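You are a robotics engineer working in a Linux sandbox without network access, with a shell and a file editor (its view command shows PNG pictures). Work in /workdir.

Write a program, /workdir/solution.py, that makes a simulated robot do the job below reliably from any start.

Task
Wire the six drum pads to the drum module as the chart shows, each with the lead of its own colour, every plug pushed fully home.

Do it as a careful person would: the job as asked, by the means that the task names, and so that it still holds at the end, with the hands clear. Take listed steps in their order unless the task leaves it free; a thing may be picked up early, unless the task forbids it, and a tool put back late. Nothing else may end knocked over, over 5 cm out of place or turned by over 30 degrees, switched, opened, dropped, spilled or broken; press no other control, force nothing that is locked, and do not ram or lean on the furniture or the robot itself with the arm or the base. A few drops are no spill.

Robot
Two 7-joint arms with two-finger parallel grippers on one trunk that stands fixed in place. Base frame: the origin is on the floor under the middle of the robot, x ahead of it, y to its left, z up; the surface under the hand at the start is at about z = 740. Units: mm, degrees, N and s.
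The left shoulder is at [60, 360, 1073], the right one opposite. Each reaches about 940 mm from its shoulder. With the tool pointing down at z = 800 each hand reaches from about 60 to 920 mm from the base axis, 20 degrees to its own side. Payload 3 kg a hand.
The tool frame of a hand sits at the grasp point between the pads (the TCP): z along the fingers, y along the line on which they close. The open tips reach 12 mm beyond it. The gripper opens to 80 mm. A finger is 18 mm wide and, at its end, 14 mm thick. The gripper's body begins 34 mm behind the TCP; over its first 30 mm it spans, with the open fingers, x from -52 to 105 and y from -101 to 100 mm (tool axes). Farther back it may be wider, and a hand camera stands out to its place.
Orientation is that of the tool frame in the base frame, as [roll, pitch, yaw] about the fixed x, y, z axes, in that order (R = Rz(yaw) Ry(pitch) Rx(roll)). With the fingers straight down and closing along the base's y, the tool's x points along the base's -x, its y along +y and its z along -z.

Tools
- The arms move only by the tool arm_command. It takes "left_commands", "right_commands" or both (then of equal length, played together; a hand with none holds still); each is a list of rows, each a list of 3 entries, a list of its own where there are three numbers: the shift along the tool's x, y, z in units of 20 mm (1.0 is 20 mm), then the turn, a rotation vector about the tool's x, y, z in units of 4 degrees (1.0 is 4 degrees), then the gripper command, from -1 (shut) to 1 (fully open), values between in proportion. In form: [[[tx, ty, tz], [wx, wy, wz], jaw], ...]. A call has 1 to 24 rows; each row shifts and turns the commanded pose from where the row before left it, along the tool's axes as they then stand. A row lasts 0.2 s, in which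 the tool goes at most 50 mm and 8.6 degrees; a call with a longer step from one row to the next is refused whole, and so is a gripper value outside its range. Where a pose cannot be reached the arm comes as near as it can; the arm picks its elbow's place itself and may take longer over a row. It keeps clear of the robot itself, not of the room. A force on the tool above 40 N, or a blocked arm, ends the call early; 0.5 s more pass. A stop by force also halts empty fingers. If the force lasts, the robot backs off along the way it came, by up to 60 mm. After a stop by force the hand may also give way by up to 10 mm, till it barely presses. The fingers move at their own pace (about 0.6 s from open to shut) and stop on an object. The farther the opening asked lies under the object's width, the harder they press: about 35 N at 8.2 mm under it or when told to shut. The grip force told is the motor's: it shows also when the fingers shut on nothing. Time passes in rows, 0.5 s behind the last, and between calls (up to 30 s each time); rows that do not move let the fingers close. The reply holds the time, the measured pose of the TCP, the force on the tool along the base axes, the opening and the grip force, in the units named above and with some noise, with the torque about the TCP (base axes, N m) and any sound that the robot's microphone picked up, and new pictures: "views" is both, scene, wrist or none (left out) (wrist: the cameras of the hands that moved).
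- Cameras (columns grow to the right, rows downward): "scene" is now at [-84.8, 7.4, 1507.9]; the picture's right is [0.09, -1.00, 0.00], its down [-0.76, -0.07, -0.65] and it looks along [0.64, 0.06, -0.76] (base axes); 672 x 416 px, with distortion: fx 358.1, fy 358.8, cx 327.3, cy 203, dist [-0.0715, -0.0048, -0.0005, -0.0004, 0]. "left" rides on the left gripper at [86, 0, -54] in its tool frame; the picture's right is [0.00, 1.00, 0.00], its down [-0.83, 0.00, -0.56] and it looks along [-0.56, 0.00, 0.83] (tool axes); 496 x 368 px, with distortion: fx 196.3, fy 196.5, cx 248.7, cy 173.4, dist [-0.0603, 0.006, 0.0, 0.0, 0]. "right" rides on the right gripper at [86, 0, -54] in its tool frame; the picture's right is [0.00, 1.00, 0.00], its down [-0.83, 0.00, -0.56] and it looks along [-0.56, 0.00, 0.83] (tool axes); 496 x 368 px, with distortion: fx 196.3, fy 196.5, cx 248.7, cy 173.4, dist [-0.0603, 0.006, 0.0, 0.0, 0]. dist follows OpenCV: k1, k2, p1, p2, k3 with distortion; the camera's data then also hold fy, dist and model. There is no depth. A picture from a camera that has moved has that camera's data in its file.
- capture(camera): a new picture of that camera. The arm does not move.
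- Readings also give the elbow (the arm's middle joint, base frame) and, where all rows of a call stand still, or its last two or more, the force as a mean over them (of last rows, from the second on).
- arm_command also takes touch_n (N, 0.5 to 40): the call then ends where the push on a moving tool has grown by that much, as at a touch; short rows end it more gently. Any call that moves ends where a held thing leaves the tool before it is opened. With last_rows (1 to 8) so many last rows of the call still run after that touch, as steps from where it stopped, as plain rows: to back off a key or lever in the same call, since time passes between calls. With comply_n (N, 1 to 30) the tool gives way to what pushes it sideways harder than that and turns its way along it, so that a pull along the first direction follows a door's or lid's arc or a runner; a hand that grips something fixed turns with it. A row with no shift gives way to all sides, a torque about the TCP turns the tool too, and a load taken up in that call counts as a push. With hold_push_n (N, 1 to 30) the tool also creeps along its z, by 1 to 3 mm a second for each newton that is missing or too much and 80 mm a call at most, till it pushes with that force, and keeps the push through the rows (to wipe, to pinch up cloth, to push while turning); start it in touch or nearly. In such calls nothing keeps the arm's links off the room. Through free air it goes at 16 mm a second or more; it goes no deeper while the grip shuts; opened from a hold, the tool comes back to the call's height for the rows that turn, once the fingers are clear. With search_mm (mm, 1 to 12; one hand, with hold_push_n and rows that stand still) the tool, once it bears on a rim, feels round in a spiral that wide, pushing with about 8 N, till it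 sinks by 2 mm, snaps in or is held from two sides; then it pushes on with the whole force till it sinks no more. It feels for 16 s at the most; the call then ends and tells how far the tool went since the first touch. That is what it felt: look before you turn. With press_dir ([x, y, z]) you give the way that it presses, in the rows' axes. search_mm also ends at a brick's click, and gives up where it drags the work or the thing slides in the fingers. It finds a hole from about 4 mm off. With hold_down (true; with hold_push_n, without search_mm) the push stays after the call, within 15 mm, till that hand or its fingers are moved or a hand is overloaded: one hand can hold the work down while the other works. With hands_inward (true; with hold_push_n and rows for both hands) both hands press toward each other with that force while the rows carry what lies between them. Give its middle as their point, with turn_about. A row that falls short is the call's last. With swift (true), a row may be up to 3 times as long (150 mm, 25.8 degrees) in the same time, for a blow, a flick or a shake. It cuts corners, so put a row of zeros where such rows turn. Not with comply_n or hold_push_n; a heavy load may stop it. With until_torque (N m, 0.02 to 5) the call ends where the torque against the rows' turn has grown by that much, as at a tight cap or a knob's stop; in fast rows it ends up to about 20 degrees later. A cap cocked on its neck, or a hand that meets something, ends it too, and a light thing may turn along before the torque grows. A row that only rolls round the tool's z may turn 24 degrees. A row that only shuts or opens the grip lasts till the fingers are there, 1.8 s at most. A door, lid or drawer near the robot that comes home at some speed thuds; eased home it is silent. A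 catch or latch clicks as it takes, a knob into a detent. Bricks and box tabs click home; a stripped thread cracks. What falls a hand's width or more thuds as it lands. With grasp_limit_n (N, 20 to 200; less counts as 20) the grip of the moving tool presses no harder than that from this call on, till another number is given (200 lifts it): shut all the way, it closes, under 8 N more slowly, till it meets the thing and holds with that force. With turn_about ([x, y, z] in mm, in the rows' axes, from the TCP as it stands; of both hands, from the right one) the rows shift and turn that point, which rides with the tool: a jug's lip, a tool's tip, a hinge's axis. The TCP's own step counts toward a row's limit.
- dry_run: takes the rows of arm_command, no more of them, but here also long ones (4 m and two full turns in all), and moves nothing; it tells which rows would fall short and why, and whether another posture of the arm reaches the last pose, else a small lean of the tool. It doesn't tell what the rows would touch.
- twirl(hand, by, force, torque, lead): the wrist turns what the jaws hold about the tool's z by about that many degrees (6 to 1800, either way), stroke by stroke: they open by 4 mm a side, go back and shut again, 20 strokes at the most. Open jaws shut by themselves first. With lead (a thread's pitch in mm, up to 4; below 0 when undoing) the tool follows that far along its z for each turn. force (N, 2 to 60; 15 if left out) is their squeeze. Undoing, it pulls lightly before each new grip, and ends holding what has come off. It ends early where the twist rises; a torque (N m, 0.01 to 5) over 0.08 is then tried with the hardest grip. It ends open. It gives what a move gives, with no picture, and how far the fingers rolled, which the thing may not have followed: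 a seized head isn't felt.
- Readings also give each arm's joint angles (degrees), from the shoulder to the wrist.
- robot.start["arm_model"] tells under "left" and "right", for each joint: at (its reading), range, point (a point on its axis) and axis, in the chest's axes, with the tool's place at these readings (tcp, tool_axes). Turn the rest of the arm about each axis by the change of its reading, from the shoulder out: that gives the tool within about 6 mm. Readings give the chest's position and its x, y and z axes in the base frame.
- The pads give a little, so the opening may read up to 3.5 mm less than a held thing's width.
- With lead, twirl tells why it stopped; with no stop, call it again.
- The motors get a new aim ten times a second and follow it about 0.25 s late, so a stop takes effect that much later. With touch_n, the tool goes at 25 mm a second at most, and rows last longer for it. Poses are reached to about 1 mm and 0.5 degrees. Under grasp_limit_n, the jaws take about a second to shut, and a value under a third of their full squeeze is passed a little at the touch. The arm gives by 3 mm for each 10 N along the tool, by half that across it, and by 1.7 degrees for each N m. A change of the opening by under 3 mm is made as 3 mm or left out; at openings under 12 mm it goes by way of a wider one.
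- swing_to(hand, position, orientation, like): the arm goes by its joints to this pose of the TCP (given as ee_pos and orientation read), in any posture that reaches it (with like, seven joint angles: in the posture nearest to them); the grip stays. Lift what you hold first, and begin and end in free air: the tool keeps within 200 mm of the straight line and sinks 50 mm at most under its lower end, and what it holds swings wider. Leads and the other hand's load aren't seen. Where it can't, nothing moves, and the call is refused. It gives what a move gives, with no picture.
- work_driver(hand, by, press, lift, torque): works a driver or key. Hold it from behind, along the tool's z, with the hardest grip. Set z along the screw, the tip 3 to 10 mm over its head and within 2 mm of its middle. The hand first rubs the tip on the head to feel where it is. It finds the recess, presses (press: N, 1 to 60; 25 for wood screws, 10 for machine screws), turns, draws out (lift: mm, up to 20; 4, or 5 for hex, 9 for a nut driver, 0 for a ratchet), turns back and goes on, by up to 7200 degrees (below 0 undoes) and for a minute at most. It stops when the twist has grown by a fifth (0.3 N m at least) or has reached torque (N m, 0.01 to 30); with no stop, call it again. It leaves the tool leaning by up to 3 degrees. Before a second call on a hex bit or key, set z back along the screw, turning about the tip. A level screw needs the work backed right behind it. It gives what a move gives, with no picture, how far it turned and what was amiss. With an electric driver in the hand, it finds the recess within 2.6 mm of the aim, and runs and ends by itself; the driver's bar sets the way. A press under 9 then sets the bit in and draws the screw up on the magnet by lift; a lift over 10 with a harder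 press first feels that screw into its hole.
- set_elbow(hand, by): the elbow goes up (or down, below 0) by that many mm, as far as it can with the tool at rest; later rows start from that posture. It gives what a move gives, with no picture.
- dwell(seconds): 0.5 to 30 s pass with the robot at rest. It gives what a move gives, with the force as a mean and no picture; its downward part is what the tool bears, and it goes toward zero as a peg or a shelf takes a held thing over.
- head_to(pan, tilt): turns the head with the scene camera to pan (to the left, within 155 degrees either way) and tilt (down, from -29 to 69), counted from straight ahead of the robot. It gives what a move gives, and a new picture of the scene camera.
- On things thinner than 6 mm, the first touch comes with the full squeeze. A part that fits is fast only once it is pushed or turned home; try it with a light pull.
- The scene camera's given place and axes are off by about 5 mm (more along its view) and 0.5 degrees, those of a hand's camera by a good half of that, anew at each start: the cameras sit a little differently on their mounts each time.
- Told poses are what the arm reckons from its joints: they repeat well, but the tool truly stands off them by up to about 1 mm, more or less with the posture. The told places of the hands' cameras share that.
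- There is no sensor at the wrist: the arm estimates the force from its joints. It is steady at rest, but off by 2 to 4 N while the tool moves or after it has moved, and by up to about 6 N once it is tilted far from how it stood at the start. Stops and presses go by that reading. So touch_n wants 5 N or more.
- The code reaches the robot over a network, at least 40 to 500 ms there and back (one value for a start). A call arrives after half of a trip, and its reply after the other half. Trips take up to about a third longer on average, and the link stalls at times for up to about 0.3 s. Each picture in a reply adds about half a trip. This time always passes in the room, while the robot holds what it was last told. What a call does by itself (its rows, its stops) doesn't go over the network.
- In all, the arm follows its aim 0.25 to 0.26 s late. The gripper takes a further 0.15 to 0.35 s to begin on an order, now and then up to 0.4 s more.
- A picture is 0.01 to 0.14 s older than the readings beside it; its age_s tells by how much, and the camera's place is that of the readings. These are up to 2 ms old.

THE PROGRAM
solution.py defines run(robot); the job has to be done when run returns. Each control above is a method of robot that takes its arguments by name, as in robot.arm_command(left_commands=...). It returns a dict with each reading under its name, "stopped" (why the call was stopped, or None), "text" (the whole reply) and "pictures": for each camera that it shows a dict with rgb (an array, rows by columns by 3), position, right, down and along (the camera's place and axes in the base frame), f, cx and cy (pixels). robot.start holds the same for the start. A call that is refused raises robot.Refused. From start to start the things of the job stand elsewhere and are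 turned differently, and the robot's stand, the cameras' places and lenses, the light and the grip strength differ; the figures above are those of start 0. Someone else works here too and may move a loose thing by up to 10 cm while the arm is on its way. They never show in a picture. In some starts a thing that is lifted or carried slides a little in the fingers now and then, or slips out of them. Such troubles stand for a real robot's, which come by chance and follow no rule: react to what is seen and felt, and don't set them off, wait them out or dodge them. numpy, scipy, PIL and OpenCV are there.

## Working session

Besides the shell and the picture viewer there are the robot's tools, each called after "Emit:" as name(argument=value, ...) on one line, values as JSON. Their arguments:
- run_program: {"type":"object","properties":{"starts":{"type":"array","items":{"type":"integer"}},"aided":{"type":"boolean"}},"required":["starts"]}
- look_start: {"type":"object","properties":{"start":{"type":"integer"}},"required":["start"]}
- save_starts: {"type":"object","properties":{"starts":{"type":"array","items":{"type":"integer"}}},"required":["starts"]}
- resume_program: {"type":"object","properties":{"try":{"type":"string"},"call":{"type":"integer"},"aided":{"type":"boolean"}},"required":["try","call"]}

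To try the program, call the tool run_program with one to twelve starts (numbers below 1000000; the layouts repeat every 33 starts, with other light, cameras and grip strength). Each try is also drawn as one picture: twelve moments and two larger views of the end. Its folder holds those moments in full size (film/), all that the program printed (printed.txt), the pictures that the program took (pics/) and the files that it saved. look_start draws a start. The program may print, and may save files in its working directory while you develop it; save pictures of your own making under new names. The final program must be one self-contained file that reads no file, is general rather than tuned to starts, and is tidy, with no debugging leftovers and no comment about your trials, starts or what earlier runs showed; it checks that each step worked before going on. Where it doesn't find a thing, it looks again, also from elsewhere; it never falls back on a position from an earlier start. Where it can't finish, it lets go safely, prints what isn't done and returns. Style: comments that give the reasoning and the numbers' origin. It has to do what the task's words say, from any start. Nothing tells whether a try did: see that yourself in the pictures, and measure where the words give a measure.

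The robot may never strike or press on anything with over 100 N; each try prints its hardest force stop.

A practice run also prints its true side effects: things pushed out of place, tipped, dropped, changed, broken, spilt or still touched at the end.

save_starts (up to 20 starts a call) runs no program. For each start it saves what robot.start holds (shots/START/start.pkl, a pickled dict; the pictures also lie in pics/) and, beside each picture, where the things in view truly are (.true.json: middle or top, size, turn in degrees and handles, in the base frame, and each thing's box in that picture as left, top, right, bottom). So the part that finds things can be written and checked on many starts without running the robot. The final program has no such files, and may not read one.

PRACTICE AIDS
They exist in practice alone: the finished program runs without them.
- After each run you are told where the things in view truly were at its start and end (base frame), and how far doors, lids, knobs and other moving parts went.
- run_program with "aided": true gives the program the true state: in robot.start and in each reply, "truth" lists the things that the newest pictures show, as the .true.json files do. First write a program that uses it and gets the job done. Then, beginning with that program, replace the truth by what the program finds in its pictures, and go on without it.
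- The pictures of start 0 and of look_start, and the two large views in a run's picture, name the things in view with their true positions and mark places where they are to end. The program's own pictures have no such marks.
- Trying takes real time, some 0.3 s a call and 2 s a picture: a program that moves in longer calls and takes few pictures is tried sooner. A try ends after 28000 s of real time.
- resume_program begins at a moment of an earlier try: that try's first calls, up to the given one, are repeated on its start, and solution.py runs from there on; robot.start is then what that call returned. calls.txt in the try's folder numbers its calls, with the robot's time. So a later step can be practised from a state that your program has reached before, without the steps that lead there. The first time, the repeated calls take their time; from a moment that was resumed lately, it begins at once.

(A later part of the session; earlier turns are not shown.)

```bash
cd /workdir && ls && cat lib0.py cam.py rack0.py && cat ex6.py && cat sheet.py
```

```text
cam.py
ex1.py
ex2.py
ex3.py
ex4.py
ex5.py
ex6.py
lib0.py
pics
rack0.py
racks.pkl
runs
sheet.py
shots
solution.py
start0
v
import numpy as np, cv2, pickle, time
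from scipy.spatial.transform import Rotation as Rot

def rot(axis, deg): return Rot.from_euler(axis, deg, degrees=True).as_matrix()
DOWN = np.diag([-1.0, 1.0, -1.0])
def down(yaw=0, lean=0):
    # lean>0: fingers point forward (hand leans back)
    return rot('z', yaw) @ rot('y', -lean) @ DOWN

class Bot:
    def __init__(s, robot):
        s.r = robot; s.last = robot.start; s.jaw = {'left': 1.0, 'right': 1.0}; s.log = []
    def pose(s, h):
        return np.array(s.last[h+'_ee_pos'], float), Rot.from_euler('xyz', s.last[h+'_orientation'], degrees=True).as_matrix()
    def rows(s, h, p1, R1, step=40, turn=7.5, n=None, start=None):
        p0, R0 = start or s.pose(h)
        rv = Rot.from_matrix(R0.T @ R1).as_rotvec(degrees=True)
        if n is None: n = max(1, int(np.ceil(max(np.linalg.norm(p1-p0)/step, np.linalg.norm(rv)/turn))))
        out = []; R = R0
        for i in range(n):
            out.append([(R.T @ (p1-p0)/n/20).tolist(), (rv/n/4).tolist(), s.jaw[h]])
            R = R @ Rot.from_rotvec(rv/n, degrees=True).as_matrix()
        return out
    def send(s, h, rows, **kw):
        views = kw.pop('views', None)
        for i in range(0, len(rows), 24):
            k = dict(kw)
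            if views and i+24 >= len(rows): k['views'] = views
            t = time.time()
            s.last = s.r.arm_command(**{h+'_commands': rows[i:i+24]}, **k)
            s.keep(s.last)
            if s.last['stopped']: print('STOP', s.last['stopped']); break
        return s.last
    def keep(s, rep):
        if rep.get('pictures'):
            s.log.append(rep); pickle.dump(s.log, open('log.pkl', 'wb'))
    def move(s, h, p, R, step=40, turn=7.5, **kw):
        r = s.send(h, s.rows(h, np.array(p, float), R, step, turn), **kw)
        q, Q = s.pose(h)
        print('%.1f'%r['time'], h, np.round(p,1), 'err', np.round(q-p,1), np.round(Rot.from_matrix(Q@R.T).as_rotvec(degrees=True),1), 'F', r[h+'_wrist_force'], 'gap', r[h+'_finger_gap'], r[h+'_finger_force'], 'J', r[h+'_joint angles'], flush=True)
        return r
    def grip(s, h, mm, **kw):
        s.jaw[h] = mm/40-1
        r = s.send(h, [[[0,0,0],[0,0,0],s.jaw[h]]], **kw)
        print('%.1f'%r['time'], h, 'grip', mm, r[h+'_finger_gap'], r[h+'_finger_force'], r[h+'_wrist_force'])
        return r
    def cap(s, cam):
        r = s.r.capture(camera=cam); s.keep(r); return r
import numpy as np, cv2, pickle
class Cam:
    def __init__(s, pic):
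        s.rgb = pic['rgb']; s.p = np.array(pic['position'], float)
        R = np.array([pic['right'], pic['down'], pic['along']], float).T
        u, _, vt = np.linalg.svd(R); s.R = u @ vt
        s.K = np.array([[pic['f'], 0, pic['cx']], [0, pic['fy'], pic['cy']], [0, 0, 1.0]]); s.d = np.array(pic['dist'], float)
    def project(s, P):
        P = np.asarray(P, float); q = (P - s.p) @ s.R
        z = np.maximum(q[..., 2], 1e-6); x = q[..., 0]/z; y = q[..., 1]/z
        r2 = np.minimum(x*x+y*y, 3.5); k1,k2,p1,p2,k3 = s.d
        g = 1 + k1*r2 + k2*r2*r2 + k3*r2**3
        return np.stack([s.K[0,0]*(x*g+2*p1*x*y+p2*(r2+2*x*x))+s.K[0,2], s.K[1,1]*(y*g+p1*(r2+2*y*y)+2*p2*x*y)+s.K[1,2]], -1)
    def ray(s, uv):
        uv = np.asarray(uv, float); n = cv2.undistortPointsIter(uv.reshape(-1,1,2), s.K, s.d, None, None, (3, 30, 1e-8)).reshape(-1,2)
        d = np.c_[n, np.ones(len(n))] @ s.R.T
        return (d/np.linalg.norm(d,axis=1,keepdims=True)).reshape(uv.shape[:-1]+(3,))
    def on_z(s, uv, z):
        d = s.ray(uv); return s.p + d*((z-s.p[2])/d[...,2])[...,None]
    def warp(s, o, eu, ev, nu, nv):
        g = np.array(o,float) + np.arange(nu)[None,:,None]*np.array(eu,float) + np.arange(nv)[:,None,None]*np.array(ev,float)
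        m = s.project(g).astype(np.float32)
        return cv2.remap(s.rgb, m[...,0], m[...,1], cv2.INTER_CUBIC)
def tri(obs):
    A = np.zeros((3,3)); b = np.zeros(3)
    for c, uv in obs:
        d = c.ray(uv); M = np.eye(3)-np.outer(d,d); A += M; b += M@c.p
    P = np.linalg.solve(A,b)
    return P, [np.round(c.project(P)-uv,1) for c,uv in obs]
from cam import *
import json
from scipy.optimize import minimize
HUES={'red':0,'green':66,'yellow':24,'blue':110,'orange':12}
PADS={'red':390,'white':280,'green':170,'yellow':-170,'blue':-280,'orange':-390}
def rack(c):
    im=c.warp([950,700,806],[0,-2,0],[-2,0,0],700,300)
    hsv=cv2.cvtColor(im,cv2.COLOR_RGB2HSV).astype(float)
    yy,xx=np.mgrid[-30:31,-30:31]*2.; r=np.hypot(xx,yy)
    k=((r>36)&(r<45)).astype(np.float32); k/=k.sum(); k2=((r<30)|((r>52)&(r<58))).astype(np.float32); k-=k2/k2.sum()
    resp={}
    for n,h in HUES.items():
        dh=np.abs((hsv[...,0]-h+90)%180-90)
        m=((dh<(6 if n in('red','yellow','orange') else 15))&(hsv[...,1]>110)&(hsv[...,2]>40)).astype(np.float32)
        resp[n]=cv2.filter2D(m,-1,k)
    best=(-9,)
    for a in np.arange(-25,25,0.5):
        s=0
        for n in HUES:
            dx,dy=-np.sin(np.radians(a))*PADS[n],np.cos(np.radians(a))*PADS[n]
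            s=s+cv2.warpAffine(resp[n],np.float32([[1,0,dy/2],[0,1,dx/2]]),(700,300))
        i=np.unravel_index(s.argmax(),s.shape)
        if s[i]>best[0]: best=(s[i],950-2*i[0],700-2*i[1],a)
    s,x,y,a=best
    return s,x-50*np.cos(np.radians(a)),y-50*np.sin(np.radians(a)),a
if __name__=='__main__':
  out=[];R={}
  for s in range(33):
    d=pickle.load(open(f'shots/{s}/start.pkl','rb')); c=Cam(d['pictures']['scene'])
    sc,x,y,a=rack(c); R[s]=(x,y,a)
    n=np.array([np.cos(np.radians(a)),np.sin(np.radians(a)),0]); u=np.array([-n[1],n[0],0]); o=np.array([x,y,747])
    T=json.load(open(f'shots/{s}/pics/000_scene.true.json'))['things']
    txt=''
    for t in T:
        if t['name'] in('red plug','blue plug'):
            p=np.array(t['centre'])-o; txt+=' %s(%4.0f,%4.0f,z%d)'%(t['name'][0],p@n,p@u,t['centre'][2])
    print(s,'%.2f %.0f %.0f %.1f'%(sc,x,y,a),txt)
    im=c.warp(o+60*n+560*u,-u*2.2,-n*2.2,510,215)[:,:,::-1].copy(); cv2.line(im,(0,27),(510,27),(0,0,255)); cv2.line(im,(0,73),(510,73),(255,0,255));cv2.putText(im,str(s),(5,20),0,0.7,(0,0,255),2)
    out.append(im)
  pickle.dump(R,open('racks.pkl','wb'))
  cv2.imwrite('v/a.png', np.vstack([np.hstack(out[i:i+3]) for i in range(0,18,3)]))
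  cv2.imwrite('v/b.png', np.vstack([np.hstack(out[i:i+3]) for i in range(18,33,3)]))
def run(robot):
    b = Bot(robot)
    def both(pl,pr):
        a=b.rows('left',np.array(pl,float),down(),45); c=b.rows('right',np.array(pr,float),down(),45)
        n=max(len(a),len(c)); a=b.rows('left',np.array(pl,float),down(),n=n); c=b.rows('right',np.array(pr,float),down(),n=n)
        b.last=robot.arm_command(left_commands=a,right_commands=c,views='scene'); b.keep(b.last)
    both([420,520,1050],[420,-520,1050])
    s,x,y,a=rack(Cam(b.last['pictures']['scene'])); print(s,x,y,a)
    x-=5
    for h,sg in [('left',1),('right',-1)]:
        b.move(h,[x-110,y+sg*130,960],down(0,-20),step=48,turn=8.4,views='wrist')
        b.move(h,[x-70,y+sg*130,870],down(0,12),step=48,turn=8.4,views='wrist')
        b.move(h,[x-50,y+sg*70,835],down(-sg*40,12),step=48,turn=8.4,views='wrist')
        b.move(h,[x-40,y+sg*30,830],down(sg*35,12),step=48,turn=8.4,views='wrist')
        b.move(h,[x-40,y+sg*260,830],down(0,12),step=48,turn=8.4,views='wrist')
        b.move(h,[x-190,y+sg*80,840],down(-sg*90,0),step=48,turn=8.4,views='wrist')
        b.move(h,[420,sg*520,1050],down(),step=48,turn=8.4)
import pickle, cv2, numpy as np, sys, glob
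d=sorted(glob.glob('runs/*'))[-1] if len(sys.argv)<2 or sys.argv[1]=='-' else glob.glob('runs/'+sys.argv[1]+'*')[0]
L=pickle.load(open(d+'/log.pkl','rb'))
ims=[]
for i,r in enumerate(L):
    for k,p in r['pictures'].items():
        im=p['rgb'][::-1,::-1,::-1][30:330] if k!='scene' else p['rgb'][30:330,90:586,::-1]
        im=im.copy(); cv2.putText(im,'%d t=%.0f'%(len(ims),r.get('time',0)),(5,20),0,0.6,(0,0,255),2); ims.append(im)
print(d,len(ims))
if len(sys.argv)>2: ims=[ims[i] for i in eval(sys.argv[2])]
while len(ims)%3: ims.append(ims[0]*0)
cv2.imwrite('v/a.png', np.vstack([np.hstack(ims[i:i+3]) for i in range(0,len(ims),3)]))
```

```bash
cd /workdir && ls runs runs/011_start0 runs/011_start0/pics && cat shots/0/pics/*scene*.true.json | head -c 5000
```

```text
runs:
002_start1
005_start0
006_start0
007_start0
008_start0
009_start0
010_start0
011_start0
011_start12
011_start13
011_start15
011_start20
011_start24
011_start25
011_start29
011_start30
011_start32
011_start5
011_start7

runs/011_start0:
calls.txt
film
film.png
log.pkl
pics
printed.txt
solution.py

runs/011_start0/pics:
000_left.json
000_left.png
000_right.json
000_right.png
000_scene.json
000_scene.png
001_scene.json
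001_scene.png
002_left.json
002_left.png
003_left.json
003_left.png
005_left.json
005_left.png
006_left.json
006_left.png
007_left.json
007_left.png
009_left.json
009_left.png
012_right.json
012_right.png
013_right.json
013_right.png
015_right.json
015_right.png
016_right.json
016_right.png
017_right.json
017_right.png
019_right.json
019_right.png
{"time_s": 0.0, "things": [{"name": "red lead", "centre": [564.0, 294.0, 743.0], "corners": [[538.0, 149.0, 747.0], [580.0, 148.0, 747.0], [581.0, 424.0, 742.0], [552.0, 424.0, 742.0]], "top_z": 747.0, "box": [199, 187, 296, 207]}, {"name": "red plug", "centre": [537.0, 114.0, 747.0], "size": [14.0, 14.0, 74.0], "yaw": 158.0, "tilt": 90, "foot_top_z": [740.0, 754.0], "box": [293, 204, 320, 211]}, {"name": "red plug", "centre": [579.0, 113.0, 747.0], "size": [14.0, 14.0, 74.0], "yaw": 171.0, "tilt": 90, "foot_top_z": [740.0, 755.0], "box": [296, 193, 321, 199]}, {"name": "white lead", "centre": [395.0, 317.0, 743.0], "corners": [[374.0, 171.0, 747.0], [416.0, 171.0, 747.0], [412.0, 447.0, 742.0], [377.0, 447.0, 742.0]], "top_z": 747.0, "box": [169, 234, 278, 257]}, {"name": "white plug", "centre": [374.0, 136.0, 747.0], "size": [14.0, 14.0, 74.0], "yaw": 7.0, "tilt": 90, "foot_top_z": [740.0, 755.0], "box": [275, 253, 305, 260]}, {"name": "white plug", "centre": [416.0, 136.0, 747.0], "size": [14.0, 14.0, 74.0], "yaw": 175.0, "tilt": 90, "foot_top_z": [740.0, 755.0], "box": [278, 240, 307, 247]}, {"name": "green lead", "centre": [500.0, 415.0, 743.0], "corners": [[504.0, 263.0, 747.0], [525.0, 541.0, 742.0], [486.0, 543.0, 742.0], [467.0, 282.0, 747.0]], "top_z": 747.0, "box": [150, 200, 250, 223]}, {"name": "green plug", "centre": [451.0, 250.0, 747.0], "size": [14.0, 14.0, 74.0], "yaw": -24.0, "tilt": 90, "foot_top_z": [740.0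, 755.0], "box": [241, 222, 263, 236]}, {"name": "green plug", "centre": [489.0, 232.0, 747.0], "size": [14.0, 14.0, 74.0], "yaw": 151.0, "tilt": 90, "foot_top_z": [740.0, 755.0], "box": [250, 212, 272, 224]}, {"name": "yellow lead", "centre": [406.0, -218.0, 744.0], "corners": [[412.0, -348.0, 742.0], [436.0, -346.0, 742.0], [412.0, -70.0, 747.0], [360.0, -78.0, 747.0]], "top_z": 747.0, "box": [375, 245, 485, 273]}, {"name": "yellow plug", "centre": [358.0, -43.0, 747.0], "size": [14.0, 14.0, 74.0], "yaw": 174.0, "tilt": 90, "foot_top_z": [740.0, 754.0], "box": [347, 266, 377, 272]}, {"name": "yellow plug", "centre": [404.0, -36.0, 747.0], "size": [14.0, 14.0, 74.0], "yaw": 14.0, "tilt": 90, "foot_top_z": [739.0, 755.0], "box": [346, 248, 375, 255]}, {"name": "blue lead", "centre": [525.0, -238.0, 743.0], "corners": [[515.0, -363.0, 742.0], [578.0, -101.0, 747.0], [537.0, -92.0, 747.0], [478.0, -356.0, 742.0]], "top_z": 747.0, "box": [382, 201, 486, 240]}, {"name": "blue plug", "centre": [545.0, -58.0, 747.0], "size": [14.0, 14.0, 74.0], "yaw": -6.0, "tilt": 90, "foot_top_z": [740.0, 755.0], "box": [356, 206, 382, 215]}, {"name": "blue plug", "centre": [586.0, -67.0, 747.0], "size": [14.0, 14.0, 74.0], "yaw": 164.0, "tilt": 90, "foot_top_z": [740.0, 755.0], "box": [360, 195, 386, 203]}, {"name": "orange lead", "centre": [450.0, -203.0, 743.0], "corners": [[453.0, -332.0, 746.0], [492.0, -57.0, 747.0], [451.0, -62.0, 747.0], [427.0, -330.0, 746.0]], "top_z": 747.0, "box": [370, 224, 479, 258]}]}
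```

```bash
cd /workdir && python sheet.py 011_start0 && cp v/a.png v/s0.png && python sheet.py 011_start13 && cp v/a.png v/s13.png
```

```text
runs/011_start0 13
runs/011_start13 13
```

View /workdir/v/s0.png

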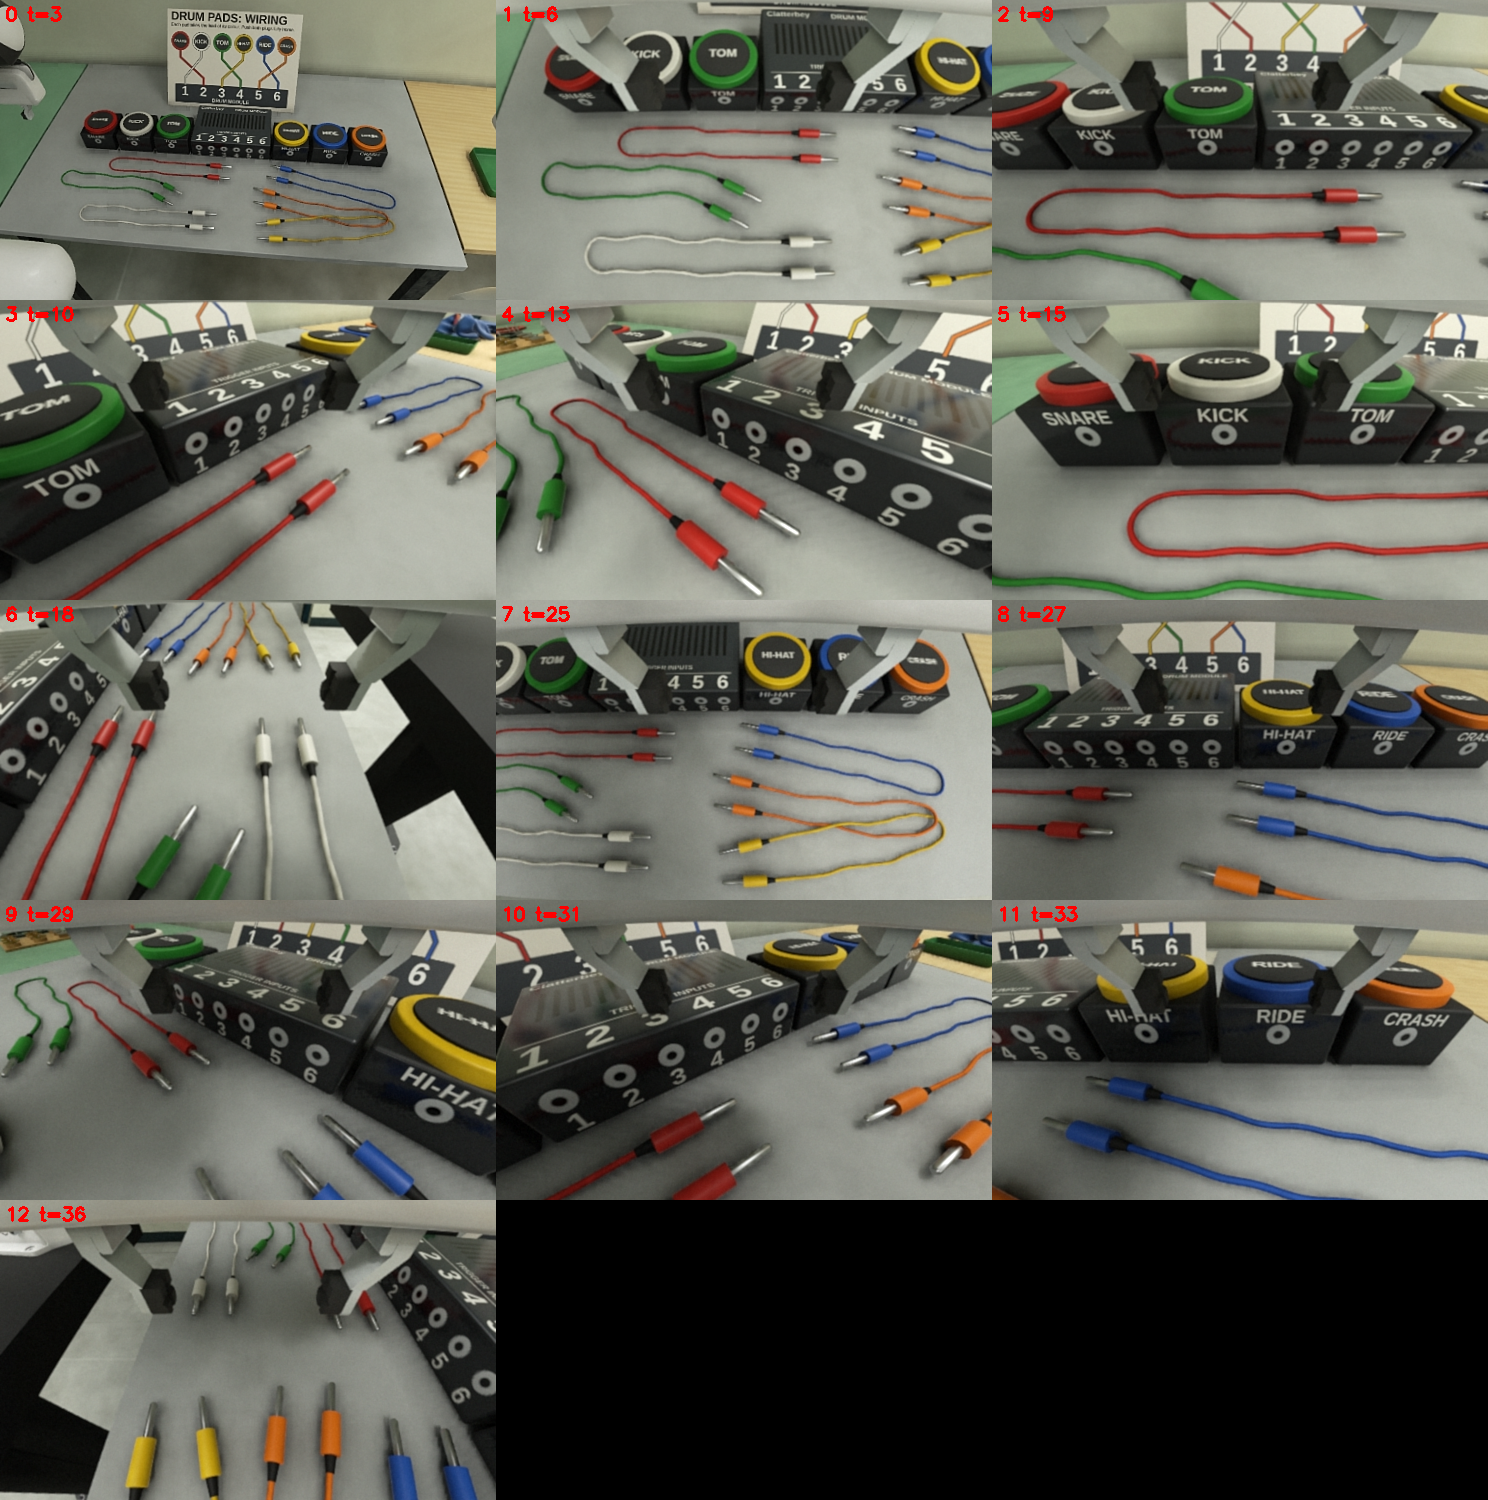

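View /workdir/v/s13.png

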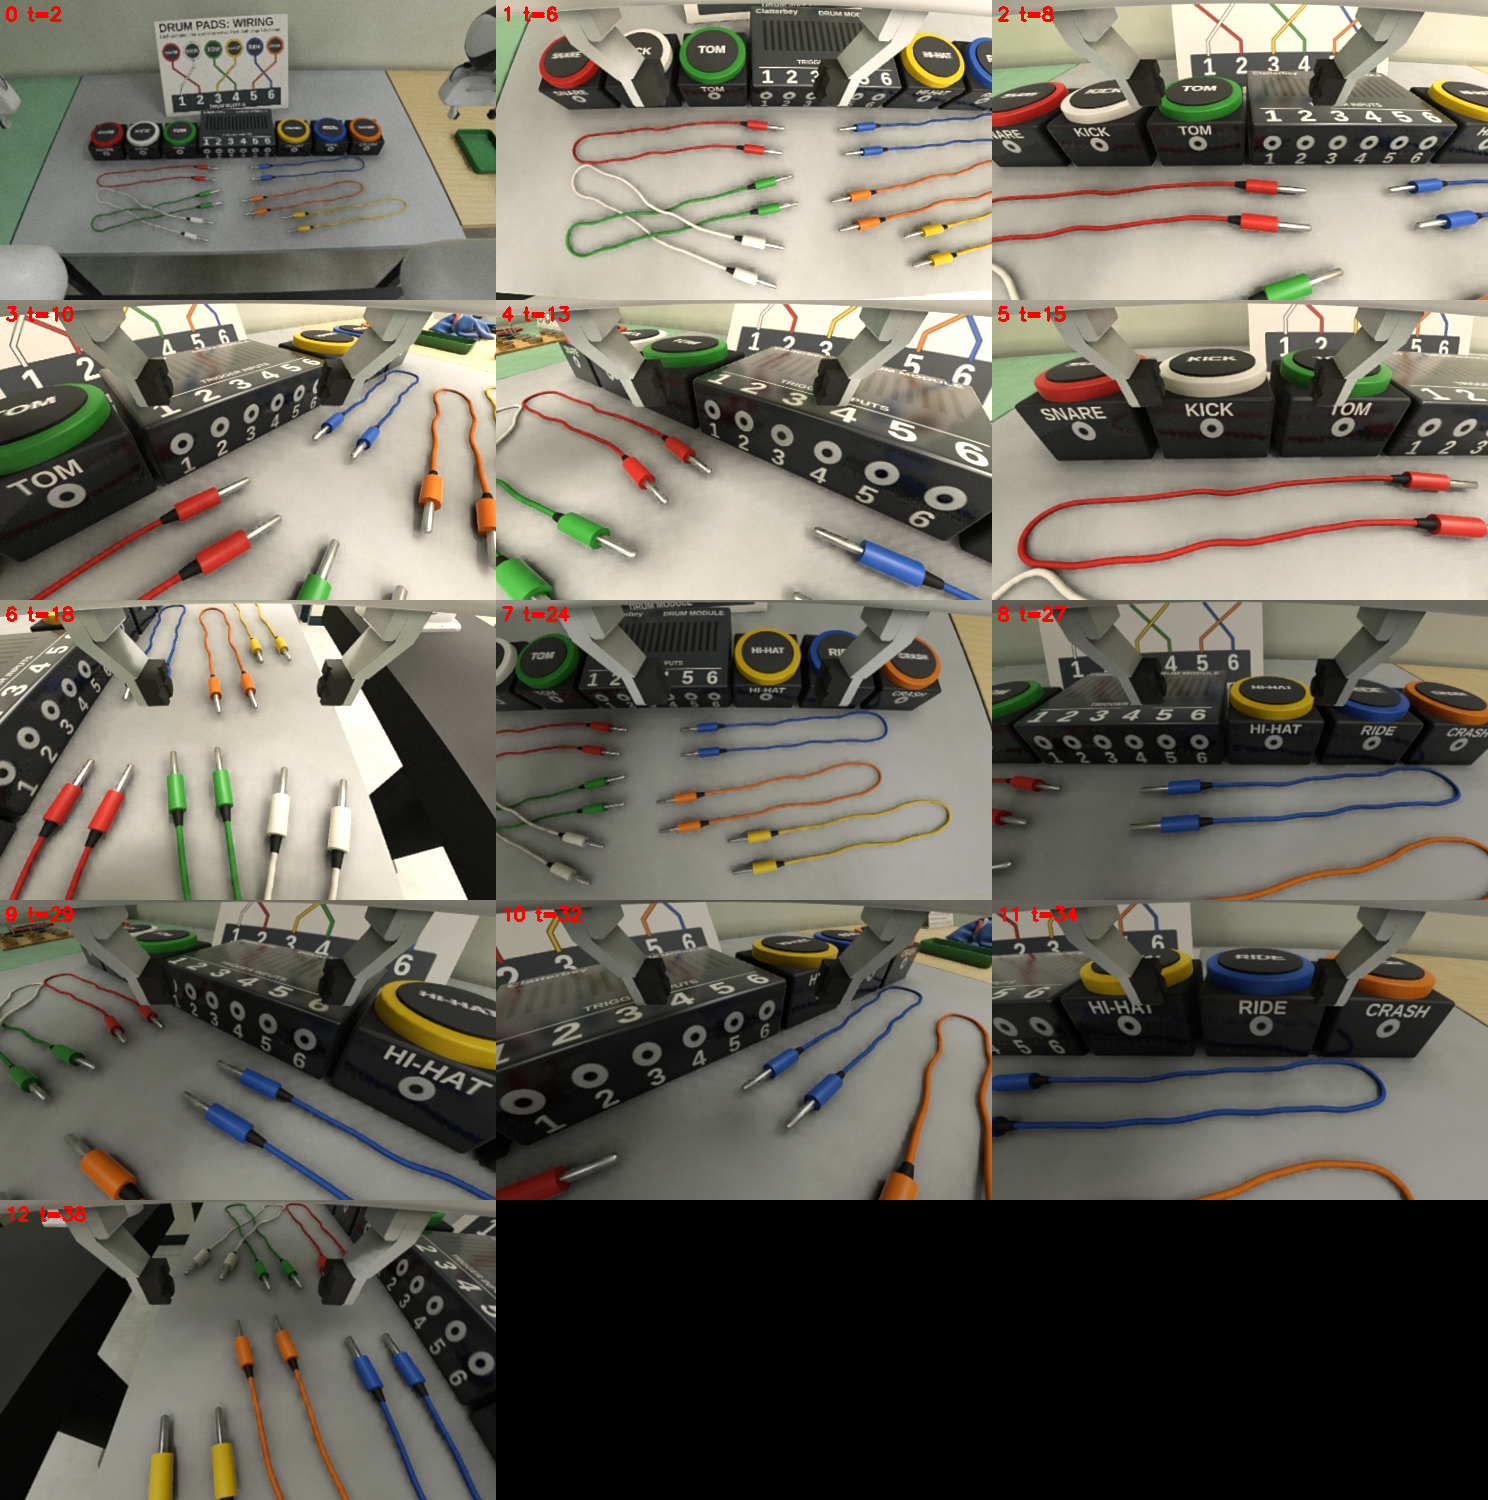

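```bash
cd /workdir && cat > t1.py <<'E'
import pickle,cv2,numpy as np,glob
ims=[]
for s in [0,5,7,12,13,15,20,24,25,29,30,32]:
    L=pickle.load(open(f'runs/011_start{s}/log.pkl','rb'))
    im=L[0]['pictures']['scene']['rgb'][0:330,60:620,::-1].copy()
    cv2.putText(im,str(s),(5,20),0,0.7,(0,0,255),2); ims.append(im)
cv2.imwrite('v/a.png', np.vstack([np.hstack(ims[i:i+3]) for i in range(0,len(ims),3)]))
L=pickle.load(open(f'runs/011_start0/log.pkl','rb'))
print([ (t['name'],t.get('centre')) for t in L[0]['truth']] if isinstance(L[0]['truth'],list) else L[0]['truth'].keys())
print(L[1]['pictures']['left'].keys())
E
python t1.py
```

```text
[('red lead', [564.0, 294.0, 743.0]), ('red plug', [537.0, 114.0, 747.0]), ('red plug', [579.0, 113.0, 747.0]), ('white lead', [395.0, 317.0, 743.0]), ('white plug', [374.0, 136.0, 747.0]), ('white plug', [416.0, 136.0, 747.0]), ('green lead', [500.0, 415.0, 743.0]), ('green plug', [451.0, 250.0, 747.0]), ('green plug', [489.0, 232.0, 747.0]), ('yellow lead', [406.0, -218.0, 744.0]), ('yellow plug', [358.0, -43.0, 747.0]), ('yellow plug', [404.0, -36.0, 747.0]), ('blue lead', [525.0, -238.0, 743.0]), ('blue plug', [545.0, -58.0, 747.0]), ('blue plug', [586.0, -67.0, 747.0]), ('orange lead', [450.0, -203.0, 743.0])]
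dict_keys(['position', 'right', 'down', 'along', 'f', 'cx', 'cy', 'fy', 'dist', 'model', 'age_s', 'rgb'])
```

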